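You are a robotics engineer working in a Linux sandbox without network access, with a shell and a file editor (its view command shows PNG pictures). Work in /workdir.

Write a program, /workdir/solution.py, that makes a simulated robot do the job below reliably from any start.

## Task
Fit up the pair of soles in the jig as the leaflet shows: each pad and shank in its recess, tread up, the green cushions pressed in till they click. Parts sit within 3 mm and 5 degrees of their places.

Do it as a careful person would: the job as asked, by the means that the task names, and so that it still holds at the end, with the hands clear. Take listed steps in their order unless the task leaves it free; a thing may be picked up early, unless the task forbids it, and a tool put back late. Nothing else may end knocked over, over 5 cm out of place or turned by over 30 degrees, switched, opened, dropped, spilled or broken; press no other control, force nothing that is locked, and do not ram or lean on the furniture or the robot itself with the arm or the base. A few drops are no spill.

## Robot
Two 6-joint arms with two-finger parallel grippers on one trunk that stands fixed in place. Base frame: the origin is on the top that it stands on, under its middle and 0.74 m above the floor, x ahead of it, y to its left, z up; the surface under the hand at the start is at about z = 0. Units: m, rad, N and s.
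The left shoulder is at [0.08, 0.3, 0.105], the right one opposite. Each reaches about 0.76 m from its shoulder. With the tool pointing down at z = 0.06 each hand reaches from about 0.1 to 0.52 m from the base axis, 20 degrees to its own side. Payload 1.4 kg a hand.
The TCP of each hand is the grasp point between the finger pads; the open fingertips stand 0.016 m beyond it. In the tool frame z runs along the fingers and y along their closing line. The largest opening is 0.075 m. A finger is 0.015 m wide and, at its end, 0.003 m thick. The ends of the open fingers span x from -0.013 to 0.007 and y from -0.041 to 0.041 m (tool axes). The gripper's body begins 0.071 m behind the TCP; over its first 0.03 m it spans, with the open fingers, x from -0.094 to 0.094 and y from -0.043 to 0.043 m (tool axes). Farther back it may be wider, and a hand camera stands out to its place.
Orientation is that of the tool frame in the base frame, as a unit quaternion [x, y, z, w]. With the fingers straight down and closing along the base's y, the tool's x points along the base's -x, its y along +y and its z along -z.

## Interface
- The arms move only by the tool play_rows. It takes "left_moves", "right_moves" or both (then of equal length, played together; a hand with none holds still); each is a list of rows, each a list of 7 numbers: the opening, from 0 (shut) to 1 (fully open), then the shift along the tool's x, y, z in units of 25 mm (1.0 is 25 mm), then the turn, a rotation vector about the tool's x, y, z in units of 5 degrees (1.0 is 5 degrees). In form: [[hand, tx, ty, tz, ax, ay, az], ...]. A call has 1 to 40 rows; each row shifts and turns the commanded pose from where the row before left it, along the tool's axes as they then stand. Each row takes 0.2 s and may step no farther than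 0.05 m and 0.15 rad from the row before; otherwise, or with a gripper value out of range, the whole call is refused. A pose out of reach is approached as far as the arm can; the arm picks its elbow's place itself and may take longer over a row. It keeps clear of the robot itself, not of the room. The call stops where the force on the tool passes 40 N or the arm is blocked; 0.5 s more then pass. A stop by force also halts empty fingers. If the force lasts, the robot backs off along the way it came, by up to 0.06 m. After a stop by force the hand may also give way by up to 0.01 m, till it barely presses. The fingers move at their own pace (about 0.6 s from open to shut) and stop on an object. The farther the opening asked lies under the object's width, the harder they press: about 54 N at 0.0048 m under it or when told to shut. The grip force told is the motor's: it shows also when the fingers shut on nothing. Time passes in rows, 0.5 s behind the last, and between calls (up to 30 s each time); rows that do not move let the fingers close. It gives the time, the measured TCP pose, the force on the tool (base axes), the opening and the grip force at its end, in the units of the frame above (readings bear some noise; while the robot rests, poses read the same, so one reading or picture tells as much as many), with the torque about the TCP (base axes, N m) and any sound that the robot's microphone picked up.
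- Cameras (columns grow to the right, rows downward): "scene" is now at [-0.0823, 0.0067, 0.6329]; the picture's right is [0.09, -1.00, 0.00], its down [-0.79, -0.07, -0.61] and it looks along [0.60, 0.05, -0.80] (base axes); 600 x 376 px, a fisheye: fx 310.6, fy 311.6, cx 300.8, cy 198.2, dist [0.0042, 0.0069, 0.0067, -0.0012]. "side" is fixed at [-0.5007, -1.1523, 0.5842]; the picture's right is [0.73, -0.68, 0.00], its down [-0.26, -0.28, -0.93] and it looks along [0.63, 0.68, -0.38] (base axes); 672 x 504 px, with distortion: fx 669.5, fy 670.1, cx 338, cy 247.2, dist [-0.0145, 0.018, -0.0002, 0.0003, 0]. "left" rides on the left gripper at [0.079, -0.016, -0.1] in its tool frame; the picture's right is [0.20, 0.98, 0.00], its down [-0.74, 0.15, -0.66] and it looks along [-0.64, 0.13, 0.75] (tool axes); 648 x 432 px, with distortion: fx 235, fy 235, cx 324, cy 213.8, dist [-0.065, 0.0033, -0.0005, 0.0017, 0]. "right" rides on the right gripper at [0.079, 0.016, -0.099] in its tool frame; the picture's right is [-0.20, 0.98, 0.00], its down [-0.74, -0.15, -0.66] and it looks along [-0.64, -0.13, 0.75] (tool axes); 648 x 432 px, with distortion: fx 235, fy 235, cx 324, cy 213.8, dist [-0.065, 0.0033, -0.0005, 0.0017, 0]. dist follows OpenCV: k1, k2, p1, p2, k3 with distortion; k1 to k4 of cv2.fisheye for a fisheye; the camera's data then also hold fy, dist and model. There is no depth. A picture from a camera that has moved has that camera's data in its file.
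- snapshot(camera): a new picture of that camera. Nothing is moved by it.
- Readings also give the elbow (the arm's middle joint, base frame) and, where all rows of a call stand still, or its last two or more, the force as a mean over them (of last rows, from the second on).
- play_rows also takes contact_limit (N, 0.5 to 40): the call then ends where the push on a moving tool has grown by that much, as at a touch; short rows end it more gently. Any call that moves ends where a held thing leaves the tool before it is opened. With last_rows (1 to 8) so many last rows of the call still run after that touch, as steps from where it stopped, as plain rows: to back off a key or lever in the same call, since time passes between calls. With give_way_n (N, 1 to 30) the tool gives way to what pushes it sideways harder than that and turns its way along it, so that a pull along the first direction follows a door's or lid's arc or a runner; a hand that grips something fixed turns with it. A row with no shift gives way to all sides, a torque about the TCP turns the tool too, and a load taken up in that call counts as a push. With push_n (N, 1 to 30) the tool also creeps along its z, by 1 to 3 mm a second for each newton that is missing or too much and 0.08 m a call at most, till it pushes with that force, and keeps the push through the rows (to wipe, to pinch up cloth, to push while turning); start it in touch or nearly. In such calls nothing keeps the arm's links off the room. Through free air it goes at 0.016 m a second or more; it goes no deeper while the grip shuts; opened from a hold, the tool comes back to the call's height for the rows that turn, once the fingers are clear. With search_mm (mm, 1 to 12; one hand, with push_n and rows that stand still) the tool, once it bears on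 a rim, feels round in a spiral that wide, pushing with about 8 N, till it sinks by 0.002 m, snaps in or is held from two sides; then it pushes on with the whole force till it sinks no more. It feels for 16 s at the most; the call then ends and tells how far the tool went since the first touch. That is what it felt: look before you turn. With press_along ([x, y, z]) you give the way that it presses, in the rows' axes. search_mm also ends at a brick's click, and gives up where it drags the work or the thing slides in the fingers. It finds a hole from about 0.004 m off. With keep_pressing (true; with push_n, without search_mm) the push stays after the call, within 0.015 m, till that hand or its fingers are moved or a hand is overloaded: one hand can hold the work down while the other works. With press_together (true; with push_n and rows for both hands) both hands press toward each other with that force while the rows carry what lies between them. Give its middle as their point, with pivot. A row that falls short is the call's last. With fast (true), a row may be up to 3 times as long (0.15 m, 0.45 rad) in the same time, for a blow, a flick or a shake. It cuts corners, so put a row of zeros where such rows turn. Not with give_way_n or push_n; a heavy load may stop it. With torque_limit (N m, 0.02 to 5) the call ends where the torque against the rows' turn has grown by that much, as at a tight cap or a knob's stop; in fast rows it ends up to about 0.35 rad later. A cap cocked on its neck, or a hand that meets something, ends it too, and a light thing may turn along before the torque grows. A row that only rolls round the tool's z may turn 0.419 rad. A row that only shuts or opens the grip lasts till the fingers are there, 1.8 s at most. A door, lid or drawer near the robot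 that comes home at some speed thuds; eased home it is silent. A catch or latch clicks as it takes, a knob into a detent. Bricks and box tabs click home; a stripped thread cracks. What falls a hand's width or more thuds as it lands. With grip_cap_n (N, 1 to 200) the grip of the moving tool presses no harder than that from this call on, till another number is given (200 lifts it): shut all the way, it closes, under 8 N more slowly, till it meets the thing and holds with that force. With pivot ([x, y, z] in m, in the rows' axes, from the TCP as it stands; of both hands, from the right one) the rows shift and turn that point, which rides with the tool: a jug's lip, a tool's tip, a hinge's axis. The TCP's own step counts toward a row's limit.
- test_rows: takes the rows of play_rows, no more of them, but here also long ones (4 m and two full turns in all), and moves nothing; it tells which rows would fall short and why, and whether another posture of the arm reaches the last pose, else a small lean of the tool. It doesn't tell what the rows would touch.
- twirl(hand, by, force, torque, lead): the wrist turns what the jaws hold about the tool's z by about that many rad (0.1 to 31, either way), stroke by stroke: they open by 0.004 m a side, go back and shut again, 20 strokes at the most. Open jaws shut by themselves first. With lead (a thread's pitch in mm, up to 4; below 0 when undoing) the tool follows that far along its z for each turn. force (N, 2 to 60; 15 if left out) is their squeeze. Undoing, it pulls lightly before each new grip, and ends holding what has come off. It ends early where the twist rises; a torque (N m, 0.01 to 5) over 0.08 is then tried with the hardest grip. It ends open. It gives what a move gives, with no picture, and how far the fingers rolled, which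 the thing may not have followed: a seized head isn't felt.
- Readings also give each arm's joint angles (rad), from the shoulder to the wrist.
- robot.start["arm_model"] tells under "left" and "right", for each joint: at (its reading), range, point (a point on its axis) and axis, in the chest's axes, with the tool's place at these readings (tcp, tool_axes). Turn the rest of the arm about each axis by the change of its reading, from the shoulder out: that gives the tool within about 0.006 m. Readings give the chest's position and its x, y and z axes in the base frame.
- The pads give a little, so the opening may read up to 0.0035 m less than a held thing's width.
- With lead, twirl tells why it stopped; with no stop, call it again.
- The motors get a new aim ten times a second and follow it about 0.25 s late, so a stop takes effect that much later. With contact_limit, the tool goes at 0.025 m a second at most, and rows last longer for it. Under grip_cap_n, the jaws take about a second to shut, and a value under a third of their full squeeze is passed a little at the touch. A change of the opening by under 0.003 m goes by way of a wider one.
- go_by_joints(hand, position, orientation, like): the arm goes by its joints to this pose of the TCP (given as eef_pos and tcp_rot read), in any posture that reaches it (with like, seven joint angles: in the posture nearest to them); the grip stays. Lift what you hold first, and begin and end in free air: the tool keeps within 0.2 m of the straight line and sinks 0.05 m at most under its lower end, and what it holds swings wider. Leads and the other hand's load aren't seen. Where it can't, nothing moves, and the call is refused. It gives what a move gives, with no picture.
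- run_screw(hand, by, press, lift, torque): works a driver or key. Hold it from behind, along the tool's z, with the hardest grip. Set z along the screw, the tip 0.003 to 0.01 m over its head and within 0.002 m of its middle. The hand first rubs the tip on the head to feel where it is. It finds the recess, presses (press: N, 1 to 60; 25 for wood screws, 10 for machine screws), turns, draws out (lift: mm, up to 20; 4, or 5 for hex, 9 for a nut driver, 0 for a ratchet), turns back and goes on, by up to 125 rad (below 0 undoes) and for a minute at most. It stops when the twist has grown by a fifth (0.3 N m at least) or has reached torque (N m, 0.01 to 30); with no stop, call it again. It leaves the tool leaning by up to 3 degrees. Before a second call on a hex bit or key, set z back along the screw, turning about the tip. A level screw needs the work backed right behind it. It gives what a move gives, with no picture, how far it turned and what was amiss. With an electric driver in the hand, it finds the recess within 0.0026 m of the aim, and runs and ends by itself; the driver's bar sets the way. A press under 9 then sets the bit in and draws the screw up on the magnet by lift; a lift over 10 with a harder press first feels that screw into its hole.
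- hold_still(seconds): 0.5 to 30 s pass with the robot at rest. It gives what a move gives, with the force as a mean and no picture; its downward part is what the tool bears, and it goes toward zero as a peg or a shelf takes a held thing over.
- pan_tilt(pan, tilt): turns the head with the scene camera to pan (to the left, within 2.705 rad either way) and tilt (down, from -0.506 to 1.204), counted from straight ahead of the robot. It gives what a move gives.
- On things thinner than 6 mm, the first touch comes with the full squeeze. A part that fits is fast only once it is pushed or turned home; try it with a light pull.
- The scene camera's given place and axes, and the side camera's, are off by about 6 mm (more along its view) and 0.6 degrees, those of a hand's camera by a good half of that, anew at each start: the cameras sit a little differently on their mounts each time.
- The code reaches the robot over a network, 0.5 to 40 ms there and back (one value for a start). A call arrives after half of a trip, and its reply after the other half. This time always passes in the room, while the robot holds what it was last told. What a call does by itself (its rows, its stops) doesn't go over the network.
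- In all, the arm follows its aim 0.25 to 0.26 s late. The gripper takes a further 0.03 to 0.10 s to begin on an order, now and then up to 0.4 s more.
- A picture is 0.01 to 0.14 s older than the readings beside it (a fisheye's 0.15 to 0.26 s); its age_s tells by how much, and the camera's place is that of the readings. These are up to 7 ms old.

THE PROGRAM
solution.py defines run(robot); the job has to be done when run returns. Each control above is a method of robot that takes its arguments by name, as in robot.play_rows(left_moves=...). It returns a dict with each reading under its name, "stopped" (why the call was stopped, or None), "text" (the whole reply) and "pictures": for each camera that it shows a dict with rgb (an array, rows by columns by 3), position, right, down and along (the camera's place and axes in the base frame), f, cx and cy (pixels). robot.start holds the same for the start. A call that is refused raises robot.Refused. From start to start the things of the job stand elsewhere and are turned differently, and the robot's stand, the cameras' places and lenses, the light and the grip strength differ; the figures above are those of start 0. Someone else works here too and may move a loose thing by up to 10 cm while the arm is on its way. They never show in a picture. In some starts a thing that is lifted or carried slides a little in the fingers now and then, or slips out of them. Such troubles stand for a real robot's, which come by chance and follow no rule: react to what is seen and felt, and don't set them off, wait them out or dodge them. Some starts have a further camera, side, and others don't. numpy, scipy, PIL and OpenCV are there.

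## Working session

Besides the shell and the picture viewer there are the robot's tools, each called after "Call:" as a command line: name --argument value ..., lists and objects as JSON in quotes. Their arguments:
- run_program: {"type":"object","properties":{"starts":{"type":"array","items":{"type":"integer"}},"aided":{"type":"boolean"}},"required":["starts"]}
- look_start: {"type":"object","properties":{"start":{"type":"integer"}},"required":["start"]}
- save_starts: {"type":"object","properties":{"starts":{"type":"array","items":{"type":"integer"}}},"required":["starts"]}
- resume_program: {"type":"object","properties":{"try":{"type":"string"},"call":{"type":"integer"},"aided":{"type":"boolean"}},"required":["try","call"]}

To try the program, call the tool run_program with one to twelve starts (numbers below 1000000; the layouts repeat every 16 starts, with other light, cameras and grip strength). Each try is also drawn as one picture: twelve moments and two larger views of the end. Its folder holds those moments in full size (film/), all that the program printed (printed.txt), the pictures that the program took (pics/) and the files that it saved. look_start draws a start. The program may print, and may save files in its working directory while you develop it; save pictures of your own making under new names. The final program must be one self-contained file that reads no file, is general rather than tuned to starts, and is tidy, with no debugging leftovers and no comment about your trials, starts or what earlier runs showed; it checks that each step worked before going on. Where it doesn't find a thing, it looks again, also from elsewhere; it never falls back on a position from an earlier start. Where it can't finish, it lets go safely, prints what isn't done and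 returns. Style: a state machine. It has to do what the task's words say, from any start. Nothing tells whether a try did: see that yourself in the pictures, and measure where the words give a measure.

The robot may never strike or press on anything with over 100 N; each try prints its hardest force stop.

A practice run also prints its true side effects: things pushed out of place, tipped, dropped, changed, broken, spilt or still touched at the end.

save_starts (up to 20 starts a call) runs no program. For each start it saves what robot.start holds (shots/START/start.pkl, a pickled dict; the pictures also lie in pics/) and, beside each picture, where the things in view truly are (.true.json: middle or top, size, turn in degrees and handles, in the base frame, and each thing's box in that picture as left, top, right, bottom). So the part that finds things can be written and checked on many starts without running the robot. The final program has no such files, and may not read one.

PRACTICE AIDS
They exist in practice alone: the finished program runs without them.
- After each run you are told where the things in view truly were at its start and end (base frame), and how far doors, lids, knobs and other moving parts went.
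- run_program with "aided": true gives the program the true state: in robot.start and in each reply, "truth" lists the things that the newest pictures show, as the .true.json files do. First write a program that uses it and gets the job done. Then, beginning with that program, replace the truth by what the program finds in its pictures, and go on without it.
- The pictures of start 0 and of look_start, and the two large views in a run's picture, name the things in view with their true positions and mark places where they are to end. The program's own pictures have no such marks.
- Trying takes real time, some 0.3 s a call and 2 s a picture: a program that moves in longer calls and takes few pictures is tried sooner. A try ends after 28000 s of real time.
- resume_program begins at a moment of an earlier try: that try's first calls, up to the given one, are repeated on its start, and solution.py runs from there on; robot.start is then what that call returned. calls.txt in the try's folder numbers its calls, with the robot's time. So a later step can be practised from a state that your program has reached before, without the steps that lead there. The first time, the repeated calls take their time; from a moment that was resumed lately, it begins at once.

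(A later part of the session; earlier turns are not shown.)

```bash
cd /workdir; sed -n 331,640p src/p5_job.py
```

```text
    # The states.

    def locate(self):
        """Finds the jig and the leaflet with the head camera."""
        for arm in self.arms.values():
            arm.rest()
        for pan in (0.0, -0.3, 0.3):
            view = self.head_view(pan)
            score, self.room.jig = spot_jig(view, Grid((0.1, -0.6), (0.64, 0.6), 0.006))
            self.room.leaflet = spot_leaflet(view, self.room.jig)
            log("jig", score, self.room.jig[:2, 3], self.room.leaflet is not None)  #DEV
            if score > 0.3 and self.room.leaflet is not None:
                return "calibrate"
        raise Setback("the jig and its leaflet were not seen")

    def calibrate(self):
        """Learns both arms' errors on the jig, and then the head camera's."""
        seen_at, calibration = self.room.jig, Calibration(self.arms, self.room)
        for arm in self.arms.values():
            self.use(arm)
            if not calibration.calibrate(arm):
                raise Setback(f"the {arm.hand} hand's camera did not find the jig")
            arm.park()
        view = self.head_view(0.0)
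        fit = Fit(view, view.rgb[..., 0], seen_at, pocket_edges(), (4, 3, 2, 2), (0.01, 0.01, 0.006, 0.003, 0.003, 0.03), 4)
        self.head_seat = inv(view.place) @ self.room.jig @ inv(fit.pose) @ view.place
        log("head", fit.support, (gap(np.eye(4), self.head_seat) * 1e3).round(1))  #DEV
        view.place = view.place @ self.head_seat
        leaflet = spot_leaflet(view, self.room.jig)
        self.room.leaflet = self.room.jig @ inv(fit.pose) @ self.room.leaflet if leaflet is None else leaflet
        self.calibrated = True
        return "choose"

    def choose(self):
        """Takes up the nearest item of the first stage that is not yet done."""
        if not self.calibrated:
            return "locate"
        for thing in self.seated.values():
            if thing.kind == "cushion" and not thing.clicked and thing.presses < 3:
                self.thing = thing
                return "press"
        self.thing, things = None, self.candidates()
        if not self.wanted():
            return "finish" if self.inspected else "inspect"
        if not things:
            return "survey" if self.surveys < MOST_SURVEYS and self.vain_surveys < 6 else "finish"
        self.thing = min(things, key=lambda t: norm(t.xy - self.arm.tool[:2, 3]) + 2 * t.on_table + t.setbacks // 2)
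        return "find"

    def survey(self):
        """Looks for loose things with the head camera and, where that was in vain, with the hand cameras."""
        self.surveys, self.vain_surveys = self.surveys + 1, self.vain_surveys + 1
        if self.vain_surveys % 2:
            for arm in self.arms.values():
                if arm.q[0] * SIDE[arm.hand] < 2.1:
                    arm.park()
            for pan in (0.0, 0.55, -0.55):
                view = self.head_view(pan)
                self.hide_arms(view)
                self.take_stock(view, TABLE)
            return "choose"
        middle, skip = self.room.jig[:3, 3], self.vain_surveys // 2 - 1
        self.search_jig(self.hand_view(middle + SOLE_TOP * UP, 0.27, skip))
        for x, y in itertools.product((0.13, 0.36, 0.58), (-0.5, -0.24, 0.24, 0.5)):
            if self.candidates():
                break
            point = np.array([x, middle[1] + y, 0])
            self.take_stock(self.hand_view(point, 0.27, skip), Grid(point[:2] - 0.2, point[:2] + 0.2, 0.002))
        return "choose"

    def find(self):
        """Takes a close look at the chosen item and at what lies around it."""
        thing = self.thing
        for attempt, farther in enumerate((1, 1.4, 1)):
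            view = self.hand_view(thing.top, farther * look_distance(thing), attempt + thing.misses)
            found = self.recognise(view, thing)
            if found:
                break
        self.take_stock(view, Grid(thing.xy - 0.13, thing.xy + 0.13, 0.002))
        if not found:
            self.lose(thing)
            return "choose"
        for other in [t for t in self.loose if t.shape is None and norm(t.xy - thing.xy) < 0.1]:
            if not other.misses:
                self.recognise(view, other)
            if norm(other.xy - thing.xy) < (0.032 if other.shape is None else 0.015):
                self.loose.remove(other)
        return "plan" if thing.kind in self.wanted() and thing in self.loose else "choose"

    def plan(self):
        """Settles which sole the item is for, how to grip it and where to take it."""
        thing = self.thing
        if thing.kind not in HANDED:
            thing.shape = min(self.open_seats([thing.kind]), key=lambda shape: norm(self.place_of(shape)[:2, 3] - thing.xy))
        if (thing.kind, thing.shape.mirror) in self.seated:
            thing.shape = None
            self.lose(thing)
            raise Setback(f"the place of this {thing.kind} is taken")
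        place, plan = self.place_of(thing.shape), (None, None)
        for turn in np.radians([0, 45, -45, 90]) if thing.kind == "cushion" else [None]:
            if turn is not None:
                thing.pose = flat(*thing.pose[:3, 3], heading(place) + turn)
            plan = plan_move(self.arms, thing, place, self.relief())
            if plan[0] is not None:
                break
        self.grasp, self.target = plan
        log("plan", thing.shape.name, self.grasp and (self.grasp.arm.hand, np.degrees(self.grasp.tilt).round(), self.target is place, self.target[:2, 3]))  #DEV
        return "fetch" if self.grasp is None else "pick"

    def has_moved(self):
        """Looks at the item from just above it, and tells whether it is no longer where the plan needs it."""
        thing, expected, shape, support = self.thing, self.thing.pose, self.thing.shape, self.thing.support
        found = self.recognise(self.arm.look(), thing) and thing.shape is shape
        poorer_view = thing.support < support - 0.12 and norm(gap(expected, thing.pose)[3:]) < 0.35
        if thing.kind == "cushion" or poorer_view and thing.kind != "midsole":
            thing.pose = flat(*thing.pose[:3, 3], heading(expected))
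        moved = gap(expected, thing.pose)
        if found and norm(moved[:3]) < 0.012 and norm(moved[3:]) < 0.12:
            return False
        self.arm.shun(1)
        return True

    def fetch(self):
        """Pushes an item that cannot be gripped where it lies, with the shut fingertips behind it."""
        thing = self.thing
        arm, tool, shift = plan_push(self.arms, thing, self.relief())
        log("push", arm.hand, shift, arm.solve(tool), tru(thing.kind, thing.xy))  #DEV
        self.use(arm)
        arm.opening, planned = 0.0, thing.xy
        self.come_above(tool, 0.035, flat(*shift) @ tool)
        if self.has_moved():
            return "find"
        tool = flat(*(thing.xy - planned), -0.001 * min(thing.pushes, 4)) @ tool
        thing.pushes += 1
        arm.follow(arm.line(hover(tool, 0.015)) + [arm.reach(hover(tool, d)) for d in (0.01, 0.006, 0.003, 0)])
        arm.settle(tool, across=0.004, height=0.0015, turn=0.05, tries=2)
        log("   down", ((arm.tool - tool)[:3, 3] * 1e3).round(1), tru(thing.kind, thing.xy))  #DEV
        tool = flat(*shift) @ tool
        arm.glide(tool, 0.005)
        log("   pushed", ((arm.tool - tool)[:3, 3] * 1e3).round(1), tru(thing.kind, thing.xy))  #DEV
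        thing.pose = flat(*shift) @ thing.pose
        arm.withdraw(0.035)
        return "find"

    def pick(self):
        """Grips the item, lifts it and sees how it sits in the fingers."""
        thing, grasp, arm = self.thing, self.grasp, self.grasp.arm
        self.use(arm)
        arm.opening = grasp.opening / FULL_OPENING
        self.come_above(thing.pose @ grasp.tool, 0.035)
        if self.has_moved():
            return "find"
        tool, to_place = thing.pose @ grasp.tool, self.target[2, 3] > 0.005
        tolerance = 0.0013 if to_place and thing.kind != "midsole" else 0.0022
        arm.follow(arm.line(hover(tool, 0.015)) + [arm.reach(hover(tool, d)) for d in (0.008, 0.003, 0.001)])
        for attempt in range(4):
            if attempt:
                arm.grip(arm.width + 0.008)
            arm.settle(tool, across=0.0025, height=0.7 * tolerance, turn=0.02, tries=4)
            arm.grip(0.0)
            log("   width %.1f of %.1f" % (arm.width * 1e3, grasp.width * 1e3), (gap(tool, arm.tool) * 1e3).round(1))  #DEV
            if abs(arm.width - grasp.width + 0.0015) > (0.008 if grasp.rough else 0.005):
                arm.grip(grasp.opening)
                raise Setback(f"the fingers missed the {thing.kind}")
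            if abs(arm.tool[2, 3] - tool[2, 3]) < tolerance:
                break
        self.held = inv(arm.tool) @ thing.pose
        arm.load, thing.moves = apply(self.held, thing.shape.hull()), thing.moves + 1
        arm.withdraw(0.03)
        if not self.see_held() and to_place and thing.moves < 4:
            raise Setback(f"the {thing.kind} does not sit in the fingers as it should")
        return "place" if to_place else "set_down"

    def see_held(self):
        """Notes how the item sits in the fingers; tells whether that could be seen."""
        arm, thing, view = self.arm, self.thing, self.arm.look()
        expected, fits = arm.tool @ self.held, []
        for slide, turn in itertools.product((0, 0.007, -0.007, 0.014, -0.014), (0, 0.2, -0.2)):
            thing.pose = flat(*(slide * arm.tool[:2, 0])) @ expected @ flat(0, 0, 0, turn)
            fit = self.refit(view, thing, (7, 5, 3, 2, 2))
            moved = gap(expected, fit.pose)
            fits.append((fit.support - 8 * norm(moved[:3]) - 0.2 * norm(moved[3:]), fit))
            if fit.support > 0.75:
                break
        fit = max(fits, key=lambda pair: pair[0])[1]
        log("   held", round(fit.support, 2), round(fit.seen, 2), len(fits), (gap(expected, fit.pose) * 1e3).round(1), tru(thing.kind, thing.xy), expected[2, 3])  #DEV
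        thing.pose = fit.pose if fit.support > 0.45 else expected
        self.held = inv(arm.tool) @ thing.pose
        arm.load = apply(self.held, thing.shape.hull())
        return fit.support > 0.45

    def set_aside(self):
        """Chooses a free spot on the table for the held item."""
        arm, xy = self.arm, self.arm.tool[:2, 3]
        relief = self.relief()
        costs = ((awkwardness(arm, T @ inv(self.held), arm.width + 0.016, relief), T)
                 for T in relief.free_places(self.thing.shape, xy, xy))
        options = list(itertools.islice((option for option in costs if np.isfinite(option[0])), 60))
        if not options:
            raise Setback(f"there is no room to put the {self.thing.kind} down")
        self.target = min(options, key=lambda option: option[0])[1]
        return "set_down"

    def set_down(self):
        """Puts the held item on the table, to be gripped anew."""
        arm, thing = self.arm, self.thing
        self.carry_to_target()
        arm.glide(raised(self.target, -0.002) @ inv(self.held), 0.008)
        T = arm.tool @ self.held
        log("   down at", T[:3, 3])  #DEV
        if T[2, 3] > 0.0055:
            self.loose.append(Thing("toe pad", flat(*T[:2, 3]), missing=True))
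            raise Setback(f"something lies where the {thing.kind} was to be put down")
        thing.pose = flat(*T[:2, 3], 0, heading(T))
        self.let_go(0.016)
        return "find"

    def place(self):
        """Puts the held item into its pocket or recess."""
        arm, thing, shape = self.arm, self.thing, self.thing.shape
        self.carry_to_target()
        clicks = arm.clicks
        try:
            self.rock_in() if shape.kind == "midsole" else self.fit_in()
        except Setback:
            if arm.clicks == clicks:
                raise
        thing.clicked, thing.presses = shape.kind == "cushion" and arm.clicks > clicks, 0
        self.loose.remove(thing)
        thing.pose, self.seated[shape.kind, shape.mirror] = self.place_of(shape), thing
        self.vain_surveys, self.inspected = 0, False
        self.let_go(0.008)
        return "check"

    def check(self):
        """Sees whether the item just let go lies in its place."""
        if not self.thing.clicked:
            self.confirm(self.thing, self.arm.look())
        return "choose"

    def press(self):
        """Presses a cushion with the shut fingertips, harder and harder, until it clicks."""
        thing = self.thing
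        thing.presses += 1
        arm = min(self.arms.values(), key=lambda arm: norm(thing.xy - BASE[arm.hand][:2]) - 0.1 * (arm is self.arm))
        self.use(arm)
        arm.opening = 0.0
        tool = fingertips_on(arm, thing.top, 0.19)
        self.come_above(tool, 0.035)
        place = self.sight_place(arm.look(), thing.shape, thing.pose, thing.pose)
        if place is not None:
            tool = flat(*(place[:3, 3] - thing.pose[:3, 3])) @ tool
        arm.follow(arm.line(hover(tool, 0.012)) + [arm.reach(hover(tool, d)) for d in (0.008, 0.005, 0.004)])
        arm.settle(hover(tool, 0.004), across=0.002, height=0.002, turn=0.05, tries=2)
        clicks = arm.clicks
        for force in (5, 10, 16, 23, 30):
            reply = arm.follow([arm.pushing(tool, -(force - less) * UP) for less in (4, 2, 0, 0)])
            log("   press", force, reply[arm.hand + "_ft_force"], (gap(tool, arm.tool) * 1e3).round(1), tru(thing.kind, thing.xy))  #DEV
            thing.clicked = arm.clicks > clicks
            if thing.clicked:
                break
        arm.follow([arm.pushing(tool, -force * k * UP) for k in (0.7, 0.4, 0.15, 0)]
                   + [arm.reach(hover(tool, d)) for d in (0.005, 0.015, 0.03)])
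        return "choose" if thing.clicked else "check"

    def inspect(self):
        """Goes over all parts once more, since later work may have upset them."""
        view = None
        for thing in sorted(self.seated.values(), key=lambda t: (t.shape.mirror, t.xy[0])):
            if thing.kind not in ("midsole", "cushion") and (view is None or not self.sits(view, thing)):
                view = self.hand_view(thing.top + [0.03, 0, 0], 0.22)
                if not self.confirm(thing, view):
                    return "choose"
        self.inspected = True
        return "choose"

    def recover(self):
        """Gets the hand clear after a setback, and keeps track of what it held."""
        arm = self.arm
        if self.held is not None and not self.holding():
            T = arm.tool @ self.held
            self.thing.pose = self.lying_at(T[:2, 3], heading(T))
            arm.load, self.held = np.zeros((0, 3)), None
        arm.rise()
        if self.held is None and self.thing is not None and self.thing.setbacks > 1:
            arm.rest()
        return "set_aside" if self.held is not None else "choose"

    def finish(self):
        """Puts down what is still held, takes the hands clear and tells what is not done."""
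        steps = [self.set_aside, self.set_down] if self.holding() else []
        for action in steps + [self.arm.rest] + [arm.rest for arm in self.arms.values() if arm is not self.arm]:
            try:
                action()
            except (Setback, self.robot.Refused) as trouble:
                print(f"finish: {trouble}")
        undone = [f"{shape.name} not in place" for shape in self.open_seats(KINDS)]
        undone += [f"{t.shape.name} not clicked in" for t in self.seated.values() if t.kind == "cushion" and not t.clicked]
        print("not done: " + ", ".join(undone) if undone else "both soles are fitted up")
        log("END", undone)  #DEV


def look_distance(thing):
    return 0.27 if thing.kind == "midsole" else 0.19


def run(robot):
    Job(robot).run()
```

```bash
cd /workdir; for r in 029_start67 029_start69 029_start75 029_start77; do echo == $r; cat runs/$r/printed.txt | head -40; done; grep -n -B14 "fingers missed" runs/029_start67/log.txt | cut -c1-220 | head -80
```

```text
== 029_start67
pick: the fingers missed the shank
pick: the fingers missed the shank
place: dropped
place: dropped
place: dropped
place: dropped
place: dropped
not done: left cushion not in place, left toe pad not in place, right toe pad not in place, left inner pad not in place, right inner pad not in place, left outer pad not in place, right outer pad not in place, left heel pad not in place, right heel pad not in place, right cushion not clicked in
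== 029_start69
place: dropped
place: dropped
place: dropped
place: dropped
place: dropped
place: dropped
place: dropped
place: dropped
place: dropped
place: dropped
place: dropped
place: dropped
place: dropped
fetch: neither arm can get at the left outer pad
fetch: neither arm can get at the left outer pad
fetch: neither arm can get at the left outer pad
fetch: neither arm can get at the left outer pad
not done: left toe pad not in place, left inner pad not in place, left outer pad not in place, right outer pad not in place, left cushion not clicked in
== 029_start75
place: dropped
pick: the left arm would come too near to the robot
place: dropped
pick: the fingers missed the cushion
place: dropped
place: dropped
fetch: neither arm can get at the left cushion
not done: left cushion not in place, left toe pad not in place, right toe pad not in place, left inner pad not in place, right inner pad not in place, left outer pad not in place, right outer pad not in place, left heel pad not in place, right heel pad not in place
== 029_start77
pick: the fingers missed the shank
place: dropped
pick: the fingers missed the shank
pick: the fingers missed the shank
place: dropped
pick: the fingers missed the shank
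pick: the fingers missed the shank
pick: the left arm fell short: stopped in row 1 (left hand): the force on the tool passed its limit at 40 N (the readings are from after the stop); the commanded pose is now the measured one
place: dropped
pick: the fingers missed the cushion
pick: the fingers missed the cushion
place: dropped
fetch: neither arm can get at the left cushion
fetch: neither arm can get at the left cushion
fetch: neither arm can get at the left cushion
fetch: neither arm can get at the left cushion
fetch: neither arm can get at the left cushion
fetch: neither arm can get at the left cushion
fetch: neither arm can get at the left cushion
fetch: neither arm can get at the left cushion
fetch: neither arm can get at the left cushion
fetch: neither arm can get at the left cushion
fetch: neither arm can get at the left cushion
fetch: neither arm can get at the left cushion
fetch: neither arm can get at the left cushion
fetch: neither arm can get at the left cushion
fetch: neither arm can get at the left cushion
fetch: neither arm can get at the left cushion
fetch: neither arm can get at the left cushion
fetch: neither arm can get at the left cushion
not done: left cushion not in place, left toe pad not in place, right toe pad not in place, left inner pad not in place, right inner pad not in place, left outer pad not in place, right outer pad not in place, left heel pad not in place, right heel pad not in place
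173-[ 285.0]    sits 0.94 0.64 [1.1 0.4 0.2 0.3 2.6 1.5]
174-[ 285.0] CK 161 choose right midsole
175-[ 285.0] CK 161 find shank
176-[ 289.1]    pic 41 find
177-[ 289.1]    match left shank 0.96 1.0 [ 0.4136 -0.0501 -0.    ] -61.0 [   -2.6    -0.3    -0.     -0.      0.  -1064.3]
178-[ 289.1] CK 164 plan left shank
179-[ 289.1] plan left shank ('right', np.float64(-20.0), True, array([0.3572, 0.0675]))
180-[ 289.1] CK 164 pick left shank
181-[ 305.3]    pic 42 pick
182-[ 305.3]    match left shank 0.89 1.0 [ 0.4137 -0.0497  0.    ] -61.4 [-0.2  0.2  0.   0.  -0.  -6.9]
183-[ 307.0]    settle [ 0.3  0.4  1.4 -0.5  0.7 -8.3]
184-[ 307.7]    settle [ 1.   1.4  1.4  3.4 -2.1  0. ]
185-[ 308.4]    settle [-0.   0.2 -0.  -1.   1.   4.5]
186-[ 309.6]    width 0.1 of 25.3 [ 0.1 -1.4  0.3  7.4  1.3 -4. ]
187:[ 310.5] SETBACK pick the fingers missed the shank
--
198-[ 323.9]    pic 44 pick
199-[ 323.9]    match left shank 0.83 1.0 [ 0.4667 -0.0276  0.    ] -47.5 [-0.2 -0.3 -0.  -0.  -0.   6.5]
200-[ 325.6]    settle [ -1.3  -0.9  -0.7  -2.8   4.9 -12.3]
201-[ 327.0]    width 19.8 of 25.3 [ 1.6  0.5  1.5  5.7  3.2 10. ]
202-[ 327.9]    settle [ -1.9  -0.8  -4.4  -5.1   3.3 -11.2]
203-[ 328.6]    settle [-2.  -0.6 -4.4 -4.7  3.  -0.2]
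204-[ 329.4]    settle [-1.2 -1.3 -4.1  1.1  5.5  5.7]
205-[ 330.1]    settle [ 2.6  0.7  4.1  5.9 -6.3 -4.7]
206-[ 330.9]    settle [-1.3  0.4 -0.9 -4.6  0.4  1.7]
207-[ 331.8]    width 19.4 of 25.3 [ 1.3  1.3  1.7  2.2  2.8 -9.4]
208-[ 332.7]    settle [-1.4  0.6 -2.1 -5.8 -1.5  8.3]
209-[ 333.5]    settle [-1.4  1.2 -1.6  0.7  1.5  2.8]
210-[ 334.2]    settle [ 0.7 -0.8 -0.7  3.6  1.3 -0.6]
211-[ 335.1]    width 0.0 of 25.3 [ 0.4 -1.3  0.6 -3.1 -1.1 -3. ]
212:[ 336.5] SETBACK pick the fingers missed the shank
```

```bash
cd /workdir; grep -v "settle\|pic \|CK.*choose" runs/029_start67/log.txt | cut -c1-230 | sed -n 1,150p
```

```text
[   0.0] CK 0 locate None
[   4.4]    in step [-0.0061  0.0148 -0.0129  0.0135  0.0071  0.012 ]
[   8.8]    in step [ 0.0059  0.0162 -0.0123  0.0107 -0.0012  0.005 ]
[  10.9]    leaflet 0.6973721
[  10.9] jig 0.8510583639144897 [0.382 0.126] True
[  10.9] CK 9 calibrate None
[  10.9]    surprise 0.0
[  10.9]    surprise 0.0
[  10.9]   doubt 8.80 mm
[  33.1]    jig fit 0.99 0.91 [-12.1   1.9   0.2  29.7  10.5  82.5]
[  33.1]    surprise 2.7
[  33.1]   doubt 4.57 mm
[  38.0]    jig fit 0.98 0.79 [-0.3 -2.1  1.1 -1.8 -2.7 -7.5]
[  38.0]    surprise 0.4
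[  38.0]   doubt 3.28 mm
[  43.4]    jig fit 0.98 0.62 [ 0.5  0.6 -0.2  6.3 -3.5  0.3]
[  43.4]    surprise 2.2
[  43.4]   doubt 2.30 mm
[  49.0]    jig fit 0.98 0.82 [-1.6  0.5  2.4  1.7  0.2 -2.5]
[  49.0]    surprise 2.8
[  49.0]   doubt 1.36 mm
[  53.5]    jig fit 0.98 0.77 [-0.   1.5  0.6  5.1 -3.   2.8]
[  53.5]    surprise 2.6
[  53.5]   doubt 1.10 mm
[  60.6]    jig fit 0.95 0.77 [ 1.   0.4 -0.6 -0.7 -5.5  0.4]
[  60.6]    surprise 2.8
[  60.6]   doubt 0.92 mm
[  66.4]    jig fit 0.98 0.95 [-0.6 -0.7  0.1 -3.  -1.1 -2. ]
[  66.4]    surprise 2.8
[  66.4]   doubt 0.81 mm
[  71.8]    jig fit 0.97 0.68 [-0.5 -0.5 -0.2 -1.2 -2.5  2.2]
[  71.8]    surprise 3.3
[  71.8]   doubt 0.74 mm
[  75.6]    jig fit 0.96 0.89 [-0.2 -0.3  0.  -2.7  1.2 -0.9]
[  75.6]    surprise 1.5
[  75.6]   doubt 0.70 mm
[  78.3]    jig fit 0.99 1.0 [-0.6  0.  -0.5  1.8  2.4 -2.2]
[  78.3]    surprise 2.7
[  78.3]   doubt 0.67 mm
[  82.5]    jig fit 0.98 0.86 [-0.3  0.8 -0.3  0.9  1.1 -0.3]
[  82.5]    surprise 1.9
[  82.5]   doubt 0.65 mm
[  87.2]    jig fit 0.94 0.7 [ 0.6 -0.6 -0.1 -0.1  4.4  1.5]
[  87.2]    surprise 5.7
[  87.2]   doubt 0.63 mm
[  95.9]   doubt 8.80 mm
[ 108.6]    jig fit 0.98 0.85 [  7.1  -5.9 -20.5 -12.2 -43.7   4.3]
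[ 108.6]    surprise 1.4
[ 108.6]   doubt 4.34 mm
[ 114.2]    jig fit 0.98 0.59 [-3.3 -1.1  6.7  2.9 22.7 -2. ]
[ 114.2]    surprise 1.9
[ 114.2]   doubt 2.95 mm
[ 119.5]    jig fit 0.99 0.62 [-2.7 -0.6  1.4 -3.9  8.6  4.5]
[ 119.5]    surprise 3.0
[ 119.5]   doubt 2.18 mm
[ 125.0]    jig fit 0.98 0.94 [ 0.2  1.3  0.4  4.5  1.2 -2.4]
[ 125.0]    surprise 1.1
[ 125.0]   doubt 1.64 mm
[ 136.2]    jig fit 0.98 0.7 [ 0.7  1.7 -2.   7.  -9.5 -0.8]
[ 136.2]    surprise 2.5
[ 136.2]   doubt 1.26 mm
[ 142.5]    jig fit 0.97 0.86 [-0.4 -0.7  0.2 -0.8  1.6  0.2]
[ 142.5]    surprise 0.7
[ 142.5]   doubt 0.98 mm
[ 146.5]    jig fit 0.97 1.0 [ 0.2 -0.8 -1.3 -0.8 -2.5  0.4]
[ 146.5]    surprise 3.0
[ 146.5]   doubt 0.88 mm
[ 150.7]    jig fit 0.97 0.72 [ 1.2 -1.4  0.2 -3.3 -1.5 -1.6]
[ 150.7]    surprise 1.8
[ 150.7]   doubt 0.84 mm
[ 155.8]    jig fit 0.97 0.77 [-0.3 -0.   0.9 -0.2  1.1 -1.2]
[ 155.8]    surprise 1.4
[ 155.8]   doubt 0.80 mm
[ 161.5]    jig fit 0.98 0.87 [ 1.3  0.4  0.   0.4 -1.6 -0.2]
[ 161.5]    surprise 2.5
[ 161.5]   doubt 0.76 mm
[ 165.5]    jig fit 0.98 0.56 [-0.4 -1.4 -1.  -3.8  0.4 -0.7]
[ 165.5]    surprise 3.4
[ 165.5]   doubt 0.74 mm
[ 167.7]    jig fit 0.99 0.81 [-0.4  0.1  0.  -1.  -0.2  1.2]
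[ 167.7]    surprise 0.7
[ 167.7]   doubt 0.72 mm
[ 179.4] head 0.963517313894698 [ 0.1  5.4 -0.8 -3.  -5.2 -6.8]
[ 179.4]    leaflet 0.7111764
[ 179.4] CK 96 survey None
[ 187.4]    midsole 0.82 [ 0.2348 -0.0485]
[ 187.4]    midsole 0.79 [0.2764 0.311 ]
[ 187.4]    new cushion [0.3077 0.4416]
[ 187.4]    new cushion [ 0.5242 -0.0937]
[ 187.4]    new toe pad [0.3789 0.5994]
[ 187.4]    new toe pad [ 0.5284 -0.224 ]
[ 187.4]    new inner pad [ 0.3971 -0.2559]
[ 187.4]    new inner pad [0.4964 0.406 ]
[ 187.4]    new outer pad [ 0.2634 -0.1768]
[ 187.4]    new outer pad [0.6835 0.4592]
[ 187.4]    new shank [0.2174 0.6466]
[ 187.4]    new heel pad [0.2554 0.5258]
[ 187.4]    new shank [ 0.4162 -0.0497]
[ 187.4]    new heel pad [ 0.432  -0.3551]
[ 201.5] CK 105 find left midsole
[ 209.9]    match left midsole 0.98 0.99 [ 0.2358 -0.0481 -0.0001] -86.0 [ -0.3   1.   -0.1   1.8 -13.6  16.7]
[ 209.9] CK 108 plan left midsole
[ 209.9] plan left midsole ('left', np.float64(0.0), True, array([0.3702, 0.0739]))
[ 209.9] CK 108 pick left midsole
[ 225.5]    match left midsole 0.96 0.85 [ 0.2365 -0.0483  0.0001] -85.9 [ 0.3  0.8  0.2 -1.3 13.1  2.2]
[ 228.6]    width 57.4 of 56.8 [-0.9 -0.1 -0.4 -0.9 -4.  -6.2]
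[ 230.2]    held 0.92 0.41 1 [ 0.2  0.  -0.5 -2.2 -1.2 -1.8] ([0.236, -0.046, 0.04], -86.0, 0, [0.028, 0.053]) 0.028777728260371616
[ 230.2] CK 119 place left midsole
[ 235.3]    held 0.93 0.41 1 [ 0.  -0.  -0.  -0.2 -0.7  0.8] ([0.371, 0.076, 0.04], -90.0, 0, [0.027, 0.053]) 0.027572468314300543
[ 235.3]    place 0.99 0.33 [ 0.3  0.2  0.3 -0.4  0.4  1. ]
[ 249.8] CK 133 check left midsole
[ 249.8]    place 0.98 0.36 [ 0.5 -0.2  0.3 -0.4  0.5  0.5]
[ 249.8]    sits 0.95 0.81 [1.4 0.  0.4 1.7 2.  0.6]
[ 249.8] CK 134 find right midsole
[ 254.3]    match right midsole 0.97 1.0 [ 0.2742  0.3094 -0.0004] -93.4 [ 1.8 -2.1 -0.4 -0.6  5.5 -6.5]
[ 254.3] CK 137 plan right midsole
[ 254.3] plan right midsole ('left', np.float64(10.0), True, array([0.37  , 0.1849]))
[ 254.3] CK 137 pick right midsole
[ 260.2]    match right midsole 0.95 0.67 [ 0.2751  0.31   -0.0001] -93.3 [-0.7  0.9  0.2  0.6 -1.7  0.7]
[ 263.5]    width 57.9 of 56.8 [ 0.   0.6  0.2 -2.8 -2.7 -7.4]
[ 265.0]    held 0.92 0.39 1 [-1.5  0.1 -0.2 -2.2  8.7 -4.9] ([0.28, 0.312, 0.041], -93.0, 0, [0.028, 0.054]) 0.028768364775751235
[ 265.0] CK 146 place right midsole
[ 270.2]    held 0.92 0.39 1 [ 0.1  0.  -0.   1.1 -0.9 -0.8] ([0.371, 0.186, 0.041], -90.0, 0, [0.029, 0.054]) 0.028862478818928807
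[ 270.2]    place 0.0 0.0 [ 0.  0. -0.  0. -0. -0.]
[ 285.0] CK 160 check right midsole
[ 285.0]    place 0.0 0.0 [ 0.  0. -0. -0. -0. -0.]
[ 285.0]    sits 0.94 0.64 [1.1 0.4 0.2 0.3 2.6 1.5]
[ 285.0] CK 161 find shank
[ 289.1]    match left shank 0.96 1.0 [ 0.4136 -0.0501 -0.    ] -61.0 [   -2.6    -0.3    -0.     -0.      0.  -1064.3]
[ 289.1] CK 164 plan left shank
[ 289.1] plan left shank ('right', np.float64(-20.0), True, array([0.3572, 0.0675]))
[ 289.1] CK 164 pick left shank
[ 305.3]    match left shank 0.89 1.0 [ 0.4137 -0.0497  0.    ] -61.4 [-0.2  0.2  0.   0.  -0.  -6.9]
[ 309.6]    width 0.1 of 25.3 [ 0.1 -1.4  0.3  7.4  1.3 -4. ]
[ 310.5] SETBACK pick the fingers missed the shank
[ 310.5] CK 178 recover left shank
[ 312.2] CK 180 find left shank
[ 316.4]    match left shank 0.0 1.0 [ 0.4137 -0.0497  0.    ] -61.4 [ 0.  0.  0. -0. -0.  0.]
[ 316.4]    match left shank 0.97 1.0 [ 0.467  -0.0276  0.    ] -47.8 [  6.1  57.4  -0.   -0.    0.  236.5]
[ 316.4]    match left cushion 0.97 1.0 [ 0.5235 -0.0945 -0.    ] -0.0 [-0.7 -0.8 -0.   0.  -0.  -0. ]
[ 316.4] CK 183 plan left shank
[ 316.4] plan left shank ('right', np.float64(-20.0), True, array([0.3572, 0.0675]))
[ 316.4] CK 183 pick left shank
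[ 323.9]    match left shank 0.83 1.0 [ 0.4667 -0.0276  0.    ] -47.5 [-0.2 -0.3 -0.  -0.  -0.   6.5]
[ 327.0]    width 19.8 of 25.3 [ 1.6  0.5  1.5  5.7  3.2 10. ]
[ 331.8]    width 19.4 of 25.3 [ 1.3  1.3  1.7  2.2  2.8 -9.4]
[ 335.1]    width 0.0 of 25.3 [ 0.4 -1.3  0.6 -3.1 -1.1 -3. ]
[ 336.5] SETBACK pick the fingers missed the shank
[ 336.5] CK 201 recover left shank
[ 345.9] CK 207 find shank
```

```bash
cd /workdir; for r in runs/028* runs/029*; do echo $r $(grep -h "width" $r/log.txt | sed 's/.*width \([0-9.]*\) of \([0-9.]*\) .*/\1\/\2/' | grep "/2[3-9]" | tr '\n' ' '); done; sed -n 196,260p runs/029_start67/log.txt | cut -c1-200; cat dev/sh.py
```

```text
runs/028_start48 24.8/25.3 25.4/25.3 26.2/25.3
runs/028_start49 24.7/25.3 25.2/25.3 26.0/25.3
runs/028_start50 23.1/25.3 24.8/25.3 24.6/25.3 25.0/25.3
runs/028_start54 25.1/25.3 25.5/25.3 25.4/25.3 25.5/25.3
runs/028_start56 25.4/25.3 24.8/25.3 24.4/25.3 25.0/25.3
runs/028_start57 25.4/25.3 26.1/25.3 24.0/25.3 26.1/25.3 25.3/25.3
runs/028_start58 25.0/25.3 24.8/25.3 24.8/25.3
runs/028_start63 25.3/25.3 25.3/25.3 24.9/25.3 25.0/25.3
runs/029_start67 0.1/25.3 19.8/25.3 19.4/25.3 0.0/25.3 25.3/25.3 24.9/25.3 25.3/25.3 25.4/25.3 25.5/25.3
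runs/029_start69 25.3/25.3 25.0/25.3 26.4/25.3 24.9/25.3 25.2/25.3 25.8/25.3 24.5/25.3
runs/029_start75 25.4/25.3 25.0/25.3 25.9/26.3 25.5/25.3 25.4/25.3
runs/029_start77 25.1/25.3 0.0/25.3 0.1/25.3 24.9/25.3 25.2/25.3 0.2/25.3 0.0/25.3 25.2/25.3
[ 316.4] plan left shank ('right', np.float64(-20.0), True, array([0.3572, 0.0675]))
[ 316.4] CK 183 pick left shank
[ 323.9]    pic 44 pick
[ 323.9]    match left shank 0.83 1.0 [ 0.4667 -0.0276  0.    ] -47.5 [-0.2 -0.3 -0.  -0.  -0.   6.5]
[ 325.6]    settle [ -1.3  -0.9  -0.7  -2.8   4.9 -12.3]
[ 327.0]    width 19.8 of 25.3 [ 1.6  0.5  1.5  5.7  3.2 10. ]
[ 327.9]    settle [ -1.9  -0.8  -4.4  -5.1   3.3 -11.2]
[ 328.6]    settle [-2.  -0.6 -4.4 -4.7  3.  -0.2]
[ 329.4]    settle [-1.2 -1.3 -4.1  1.1  5.5  5.7]
[ 330.1]    settle [ 2.6  0.7  4.1  5.9 -6.3 -4.7]
[ 330.9]    settle [-1.3  0.4 -0.9 -4.6  0.4  1.7]
[ 331.8]    width 19.4 of 25.3 [ 1.3  1.3  1.7  2.2  2.8 -9.4]
[ 332.7]    settle [-1.4  0.6 -2.1 -5.8 -1.5  8.3]
[ 333.5]    settle [-1.4  1.2 -1.6  0.7  1.5  2.8]
[ 334.2]    settle [ 0.7 -0.8 -0.7  3.6  1.3 -0.6]
[ 335.1]    width 0.0 of 25.3 [ 0.4 -1.3  0.6 -3.1 -1.1 -3. ]
[ 336.5] SETBACK pick the fingers missed the shank
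[ 336.5] CK 201 recover left shank
[ 345.9] CK 207 choose left shank
[ 345.9] CK 207 find shank
[ 349.2]    pic 45 find
[ 349.2]    match left shank 0.96 1.0 [ 0.2177  0.6493 -0.    ] 151.4 [   0.2    2.7   -0.    -0.     0.  2641.6]
[ 349.2] CK 210 plan left shank
[ 349.2] plan right shank ('left', np.float64(0.0), False, array([0.3 , 0.38]))
[ 349.2] CK 210 pick right shank
[ 356.4]    pic 46 pick
[ 356.4]    match right shank 0.92 1.0 [ 0.2185  0.6502 -0.    ] 150.2 [ -0.3  -1.2  -0.    0.    0.  -19.5]
[ 358.1]    settle [-1.5 -0.8 -0.9 -5.   4.8 -2.1]
[ 359.0]    width 25.3 of 25.3 [ 0.7  1.1  1.5 -3.9  3.6  2.4]
[ 360.6]    pic 47 pick
[ 360.6]    held 0.85 0.65 1 [ 1.6 -0.2  0.   0.  -0.  -5.6] ([0.218, 0.652, 0.036], 150.0, 1, [0.03, 0.041]) 0.03107754663571045
[ 360.6] CK 219 set_down right shank
[ 369.8]    down at [ 0.2978  0.3785 -0.0005]
[ 372.2] CK 228 find right shank
[ 378.0]    pic 48 find
[ 378.0]    match right shank 0.95 1.0 [ 0.2963  0.3787 -0.    ] 19.8 [-1.3  0.7 -0.  -0.   0.  -1.6]
[ 378.0]    match left cushion 0.95 0.95 [ 0.3071  0.4428 -0.    ] -0.0 [-0.6  1.2 -0.   0.   0.  -0. ]
[ 378.0] CK 233 plan right shank
[ 378.0] plan right shank ('left', np.float64(0.0), True, array([0.357 , 0.1913]))
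[ 378.0] CK 233 pick right shank
[ 384.3]    pic 49 pick
[ 384.3]    match right shank 0.91 1.0 [ 0.2972  0.3793 -0.    ] 19.7 [ 1.   0.2 -0.   0.   0.  -1.1]
[ 386.1]    settle [ 0.2 -0.8  0.1 -0.9 -1.  -0.4]
[ 387.0]    width 24.9 of 25.3 [ 1.2  0.1  0.6 -0.7  4.4  5.3]
[ 388.5]    pic 50 pick
[ 388.5]    held 0.84 0.56 1 [-0.3 -0.3 -0.  -0.   0.  -3.9] ([0.297, 0.378, 0.036], 19.0, 0, [0.03, 0.041]) 0.0306305676213171
[ 388.5] CK 242 place right shank
[ 394.0] DROP right shank [0.347  0.2691 0.0653]
[ 394.0] SETBACK place dropped
[ 394.0] CK 248 recover right shank
[ 394.8] CK 250 choose right shank
[ 394.8] CK 250 find right shank
[ 398.1]    pic 51 find
[ 398.1]    match right shank 0.0 1.0 [0.347  0.2691 0.    ] -49.3 [ 0.  0.  0. -0. -0. -0.]
[ 398.1]    match left shank 0.97 1.0 [0.3393 0.2906 0.    ] -35.4 [-21.4   8.2   0.    0.    0.  241.3]
[ 398.1] CK 253 plan right shank
[ 398.1] plan right shank ('left', np.float64(0.0), True, array([0.357 , 0.1913]))
[ 398.1] CK 253 pick right shank
[ 403.6]    pic 52 pick
[ 403.6]    match right shank 0.93 1.0 [ 0.3404  0.2907 -0.    ] -36.0 [ 0.8  0.7 -0.   0.  -0.  -9.6]
[ 405.3]    settle [ 0.3  0.7 -0.5  4.1  1.7 -4.1]
[ 406.2]    width 25.3 of 25.3 [-1.2 -0.3  0.7 -1.9 -4.2  6.1]
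[ 407.7]    pic 53 pick
[ 407.7]    held 0.87 0.57 1 [ 0.2  0.4 -0.  -0.   0.   5.7] ([0.341, 0.292, 0.035], -36.0, 0, [0.03, 0.04]) 0.02999406236095625
[ 407.7] CK 262 place right shank
from ld import *
import glob
run=glob.glob(f'/workdir/runs/{sys.argv[1]}*')[0].split('/')[-1]
K=kept(run); idx=[int(a) for a in sys.argv[2:]]
montage([kview(K[k]).lens['rgb'] for k in idx],2 if len(idx)<=4 else 3,'/workdir/v/a.png',1.2 if len(idx)<=4 else 0.9,labels=idx)
```

```bash
cd /workdir; grep -n -B9 -A12 "fingers missed the shank" runs/029_start77/log.txt | grep -v "CK.*choose" | cut -c1-200 | head -130
```

```text
180-[ 287.8] CK 160 pick right shank
181-[ 297.4]    pic 42 pick
182-[ 297.4]    match right shank 0.89 1.0 [ 0.6263  0.2344 -0.    ] -61.7 [ 0.8  4.7 -0.  -0.   0.   0. ]
183-[ 299.2]    settle [-2.1 -0.  -3.   0.9 12.1  5.1]
184-[ 300.0]    settle [  3.9  -0.3   2.1   0.9 -16.4  -0.4]
185-[ 300.8]    settle [-1.  -0.6 -5.5  1.1  3.4 -5.7]
186-[ 301.7]    settle [-1.3 -0.5 -2.1  0.3  4.9  2.3]
187-[ 302.4]    settle [-0.2 -0.4  3.9  2.1 -3.4 -0.6]
188-[ 303.6]    width 0.0 of 48.0 [-2.8 -0.5 -3.8 -2.   0.9  5.2]
189:[ 304.7] SETBACK pick the fingers missed the shank
190-[ 304.7] CK 172 recover right shank
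192-[ 306.5] CK 174 find right shank
193-[ 312.6]    pic 43 find
194-[ 312.6]    match right shank 0.95 1.0 [0.623 0.237 0.   ] -61.8 [-3.8 -1.7  0.   0.  -0.  -1.3]
195-[ 312.6] CK 177 plan right shank
196-[ 312.6] plan right shank ('left', np.float64(30.0), False, array([0.44, 0.12]))
197-[ 312.6] CK 177 pick right shank
198-[ 321.3]    pic 44 pick
199-[ 321.3]    match right shank 0.94 1.0 [0.6292 0.2374 0.    ] -61.7 [ 2.5  5.7 -0.  -0.  -0.   1.9]
200-[ 322.9]    settle [-1.3  0.1  0.9 -3.4 11.4  7.7]
201-[ 324.4]    width 48.0 of 49.1 [ 0.8  0.4 -1.5  2.9  2.6 -8.9]
--
225-[ 371.6]    match right shank 0.77 1.0 [ 0.3567 -0.0069  0.032 ] -89.9 [-5.1  3.5 -0.   0.  -0.   8.5]
226-[ 371.6] CK 224 plan right shank
227-[ 371.6] plan right shank ('left', np.float64(0.0), False, array([0.3, 0.1]))
228-[ 371.6] CK 224 pick right shank
229-[ 385.6]    pic 50 pick
230-[ 385.6]    match right shank 0.75 1.0 [ 0.3532 -0.0079  0.032 ] -91.0 [  1.1  -3.6   0.   -0.   -0.  -19.8]
231-[ 387.3]    settle [  0.8   0.1   5.3  -2.7 -11.8  -7.3]
232-[ 388.0]    settle [-0.4 -0.6  0.6 -1.8 -0.8 -1.2]
233-[ 389.4]    width 0.0 of 25.3 [ 0.7 -1.3  2.7 -0.6  5.6 -5.6]
234:[ 390.5] SETBACK pick the fingers missed the shank
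235-[ 390.5] CK 235 recover right shank
237-[ 400.0] CK 241 find right shank
238-[ 405.7]    pic 51 find
239-[ 405.7]    match right shank 0.76 1.0 [ 0.3565 -0.0072  0.032 ] -90.5 [-0.8  3.3  0.  -0.  -0.   9. ]
240-[ 405.7] CK 244 plan right shank
241-[ 405.7] plan right shank ('right', np.float64(-10.0), False, array([0.3, 0.1]))
242-[ 405.7] CK 244 pick right shank
243-[ 412.6]    pic 52 pick
244-[ 412.6]    match right shank 0.71 1.0 [ 0.3543 -0.0066  0.032 ] -90.1 [-0.6 -2.2 -0.   0.  -0.   6.5]
245-[ 414.3]    settle [ 0.4 -0.5  0.7 -0.2  2.7  2.2]
246-[ 415.4]    width 0.1 of 25.3 [-0.1 -0.5  0.5 -0.8  3.4 -2.2]
247:[ 416.4] SETBACK pick the fingers missed the shank
248-[ 416.4] CK 252 recover right shank
250-[ 424.8] CK 258 find shank
251-[ 427.9]    pic 53 find
252-[ 427.9]    match left shank 0.98 1.0 [ 0.2594 -0.4031 -0.    ] -168.2 [    0.1     0.8    -0.     -0.      0.  -2936.4]
253-[ 427.9]    match right outer pad 0.85 1.0 [ 0.2031 -0.4774 -0.    ] -112.7 [    0.8    -1.     -0.     -0.     -0.  -1966.8]
254-[ 427.9] CK 261 plan left shank
255-[ 427.9] plan left shank ('right', np.float64(0.0), True, array([ 0.3567, -0.132 ]))
256-[ 427.9] CK 261 pick left shank
257-[ 433.7]    pic 54 pick
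258-[ 433.7]    match left shank 0.93 1.0 [ 0.2604 -0.4044 -0.    ] -168.3 [-0.8  1.4 -0.   0.  -0.  -0.2]
259-[ 435.4]    settle [-1.1  0.8 -0.1  4.1  2.6  3. ]
--
295-[ 481.2]    pic 62 find
296-[ 481.2]    match right shank 0.78 1.0 [ 0.3565 -0.0071  0.032 ] -90.3 [ 0.5  2.3  0.   0.  -0.  -4.1]
297-[ 481.2] CK 309 plan right shank
298-[ 481.2] plan right shank ('left', np.float64(-20.0), False, array([0.4, 0.1]))
299-[ 481.2] CK 309 pick right shank
300-[ 496.3]    pic 63 pick
301-[ 496.3]    match right shank 0.56 1.0 [ 0.3538 -0.0082  0.032 ] -90.9 [ 1.  -2.8 -0.  -0.  -0.  -9.4]
302-[ 497.9]    settle [-0.2  0.2  0.5  6.2 -2.4 -4.9]
303-[ 498.9]    width 0.2 of 25.3 [-0.5  1.3  0.6 -5.3 -2.3  6.9]
304:[ 499.8] SETBACK pick the fingers missed the shank
305-[ 499.8] CK 319 recover right shank
307-[ 508.5] CK 325 find right shank
308-[ 514.3]    pic 64 find
309-[ 514.3]    match right shank 0.78 1.0 [ 0.3564 -0.0072  0.032 ] -90.2 [-1.   2.6 -0.   0.  -0.   1.6]
310-[ 514.3] CK 328 plan right shank
311-[ 514.3] plan right shank ('left', np.float64(0.0), False, array([0.3, 0.1]))
312-[ 514.3] CK 328 pick right shank
313-[ 529.0]    pic 65 pick
314-[ 529.0]    match right shank 0.76 1.0 [ 0.3532 -0.0085  0.032 ] -91.2 [  1.3  -3.2   0.    0.   -0.  -16.1]
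315-[ 530.7]    settle [-0.1  0.2  2.3  5.5 -3.3 -9.4]
316-[ 531.5]    settle [-0.7 -0.4 -1.4  1.7 -0.1 -0. ]
317-[ 532.4]    width 0.0 of 25.3 [-0.2 -0.5  1.7  1.2 -0.5 -8.5]
318:[ 533.4] SETBACK pick the fingers missed the shank
319-[ 533.4] CK 339 recover right shank
321-[ 542.9] CK 345 find right shank
322-[ 548.5]    pic 66 find
323-[ 548.5]    match right shank 0.79 1.0 [ 0.3565 -0.0073  0.032 ] -90.4 [-1.2  3.3  0.   0.   0.  13.4]
324-[ 548.5] CK 348 plan right shank
325-[ 548.5] plan right shank ('left', np.float64(0.0), False, array([0.3, 0.1]))
326-[ 548.5] CK 348 pick right shank
327-[ 564.2]    pic 67 pick
328-[ 564.2]    match right shank 0.54 1.0 [ 0.3563 -0.0085  0.032 ] -89.4 [ 1.2 -0.2  0.  -0.  -0.  17.5]
329-[ 564.2]    match left shank 0.51 1.0 [ 0.3563 -0.0068  0.032 ] -84.0 [ -0.5  -0.2   0.   -0.   -0.  111.8]
330-[ 564.2] CK 355 find right shank
```

```bash
cd /workdir; cat runs/029_start67/calls.txt | sed -n 168,204p | cut -c1-260; ls runs/029_start67 runs/029_start67/pics | head -40
```

```text
168 299.0 s play_rows
169 299.0 s test_rows
170 304.2 s play_rows
171 304.2 s test_rows
172 305.3 s play_rows
173 305.4 s snapshot
174 307.0 s play_rows
175 307.7 s play_rows
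176 308.4 s play_rows
177 309.6 s play_rows
178 310.5 s play_rows
179 310.5 s test_rows
180 312.2 s play_rows
181 312.7 s test_rows
182 316.4 s play_rows
183 316.5 s snapshot
184 318.6 s test_rows
185 322.8 s play_rows
186 322.8 s test_rows
187 323.9 s play_rows
188 324.0 s snapshot
189 325.6 s play_rows
190 327.0 s play_rows
191 327.9 s play_rows
192 328.6 s play_rows
193 329.4 s play_rows
194 330.1 s play_rows
195 330.9 s play_rows
196 331.8 s play_rows
197 332.7 s play_rows
198 333.5 s play_rows
199 334.2 s play_rows
200 335.1 s play_rows
201 336.5 s play_rows
202 336.5 s test_rows
203 338.1 s play_rows
204 338.1 s test_rows
runs/029_start67:
calls.txt
ck
film
film.png
kept.pkl
log.txt
moves.pkl
pics
printed.txt
solution.py

runs/029_start67/pics:
000_left.json
000_left.png
000_right.json
000_right.png
000_scene.json
000_scene.png
000_side.json
000_side.png
010_scene.json
010_scene.png
014_left.json
014_left.png
018_left.json
018_left.png
022_left.json
022_left.png
026_left.json
026_left.png
030_left.json
030_left.png
034_left.json
034_left.png
038_left.json
038_left.png
042_left.json
042_left.png
045_left.json
```

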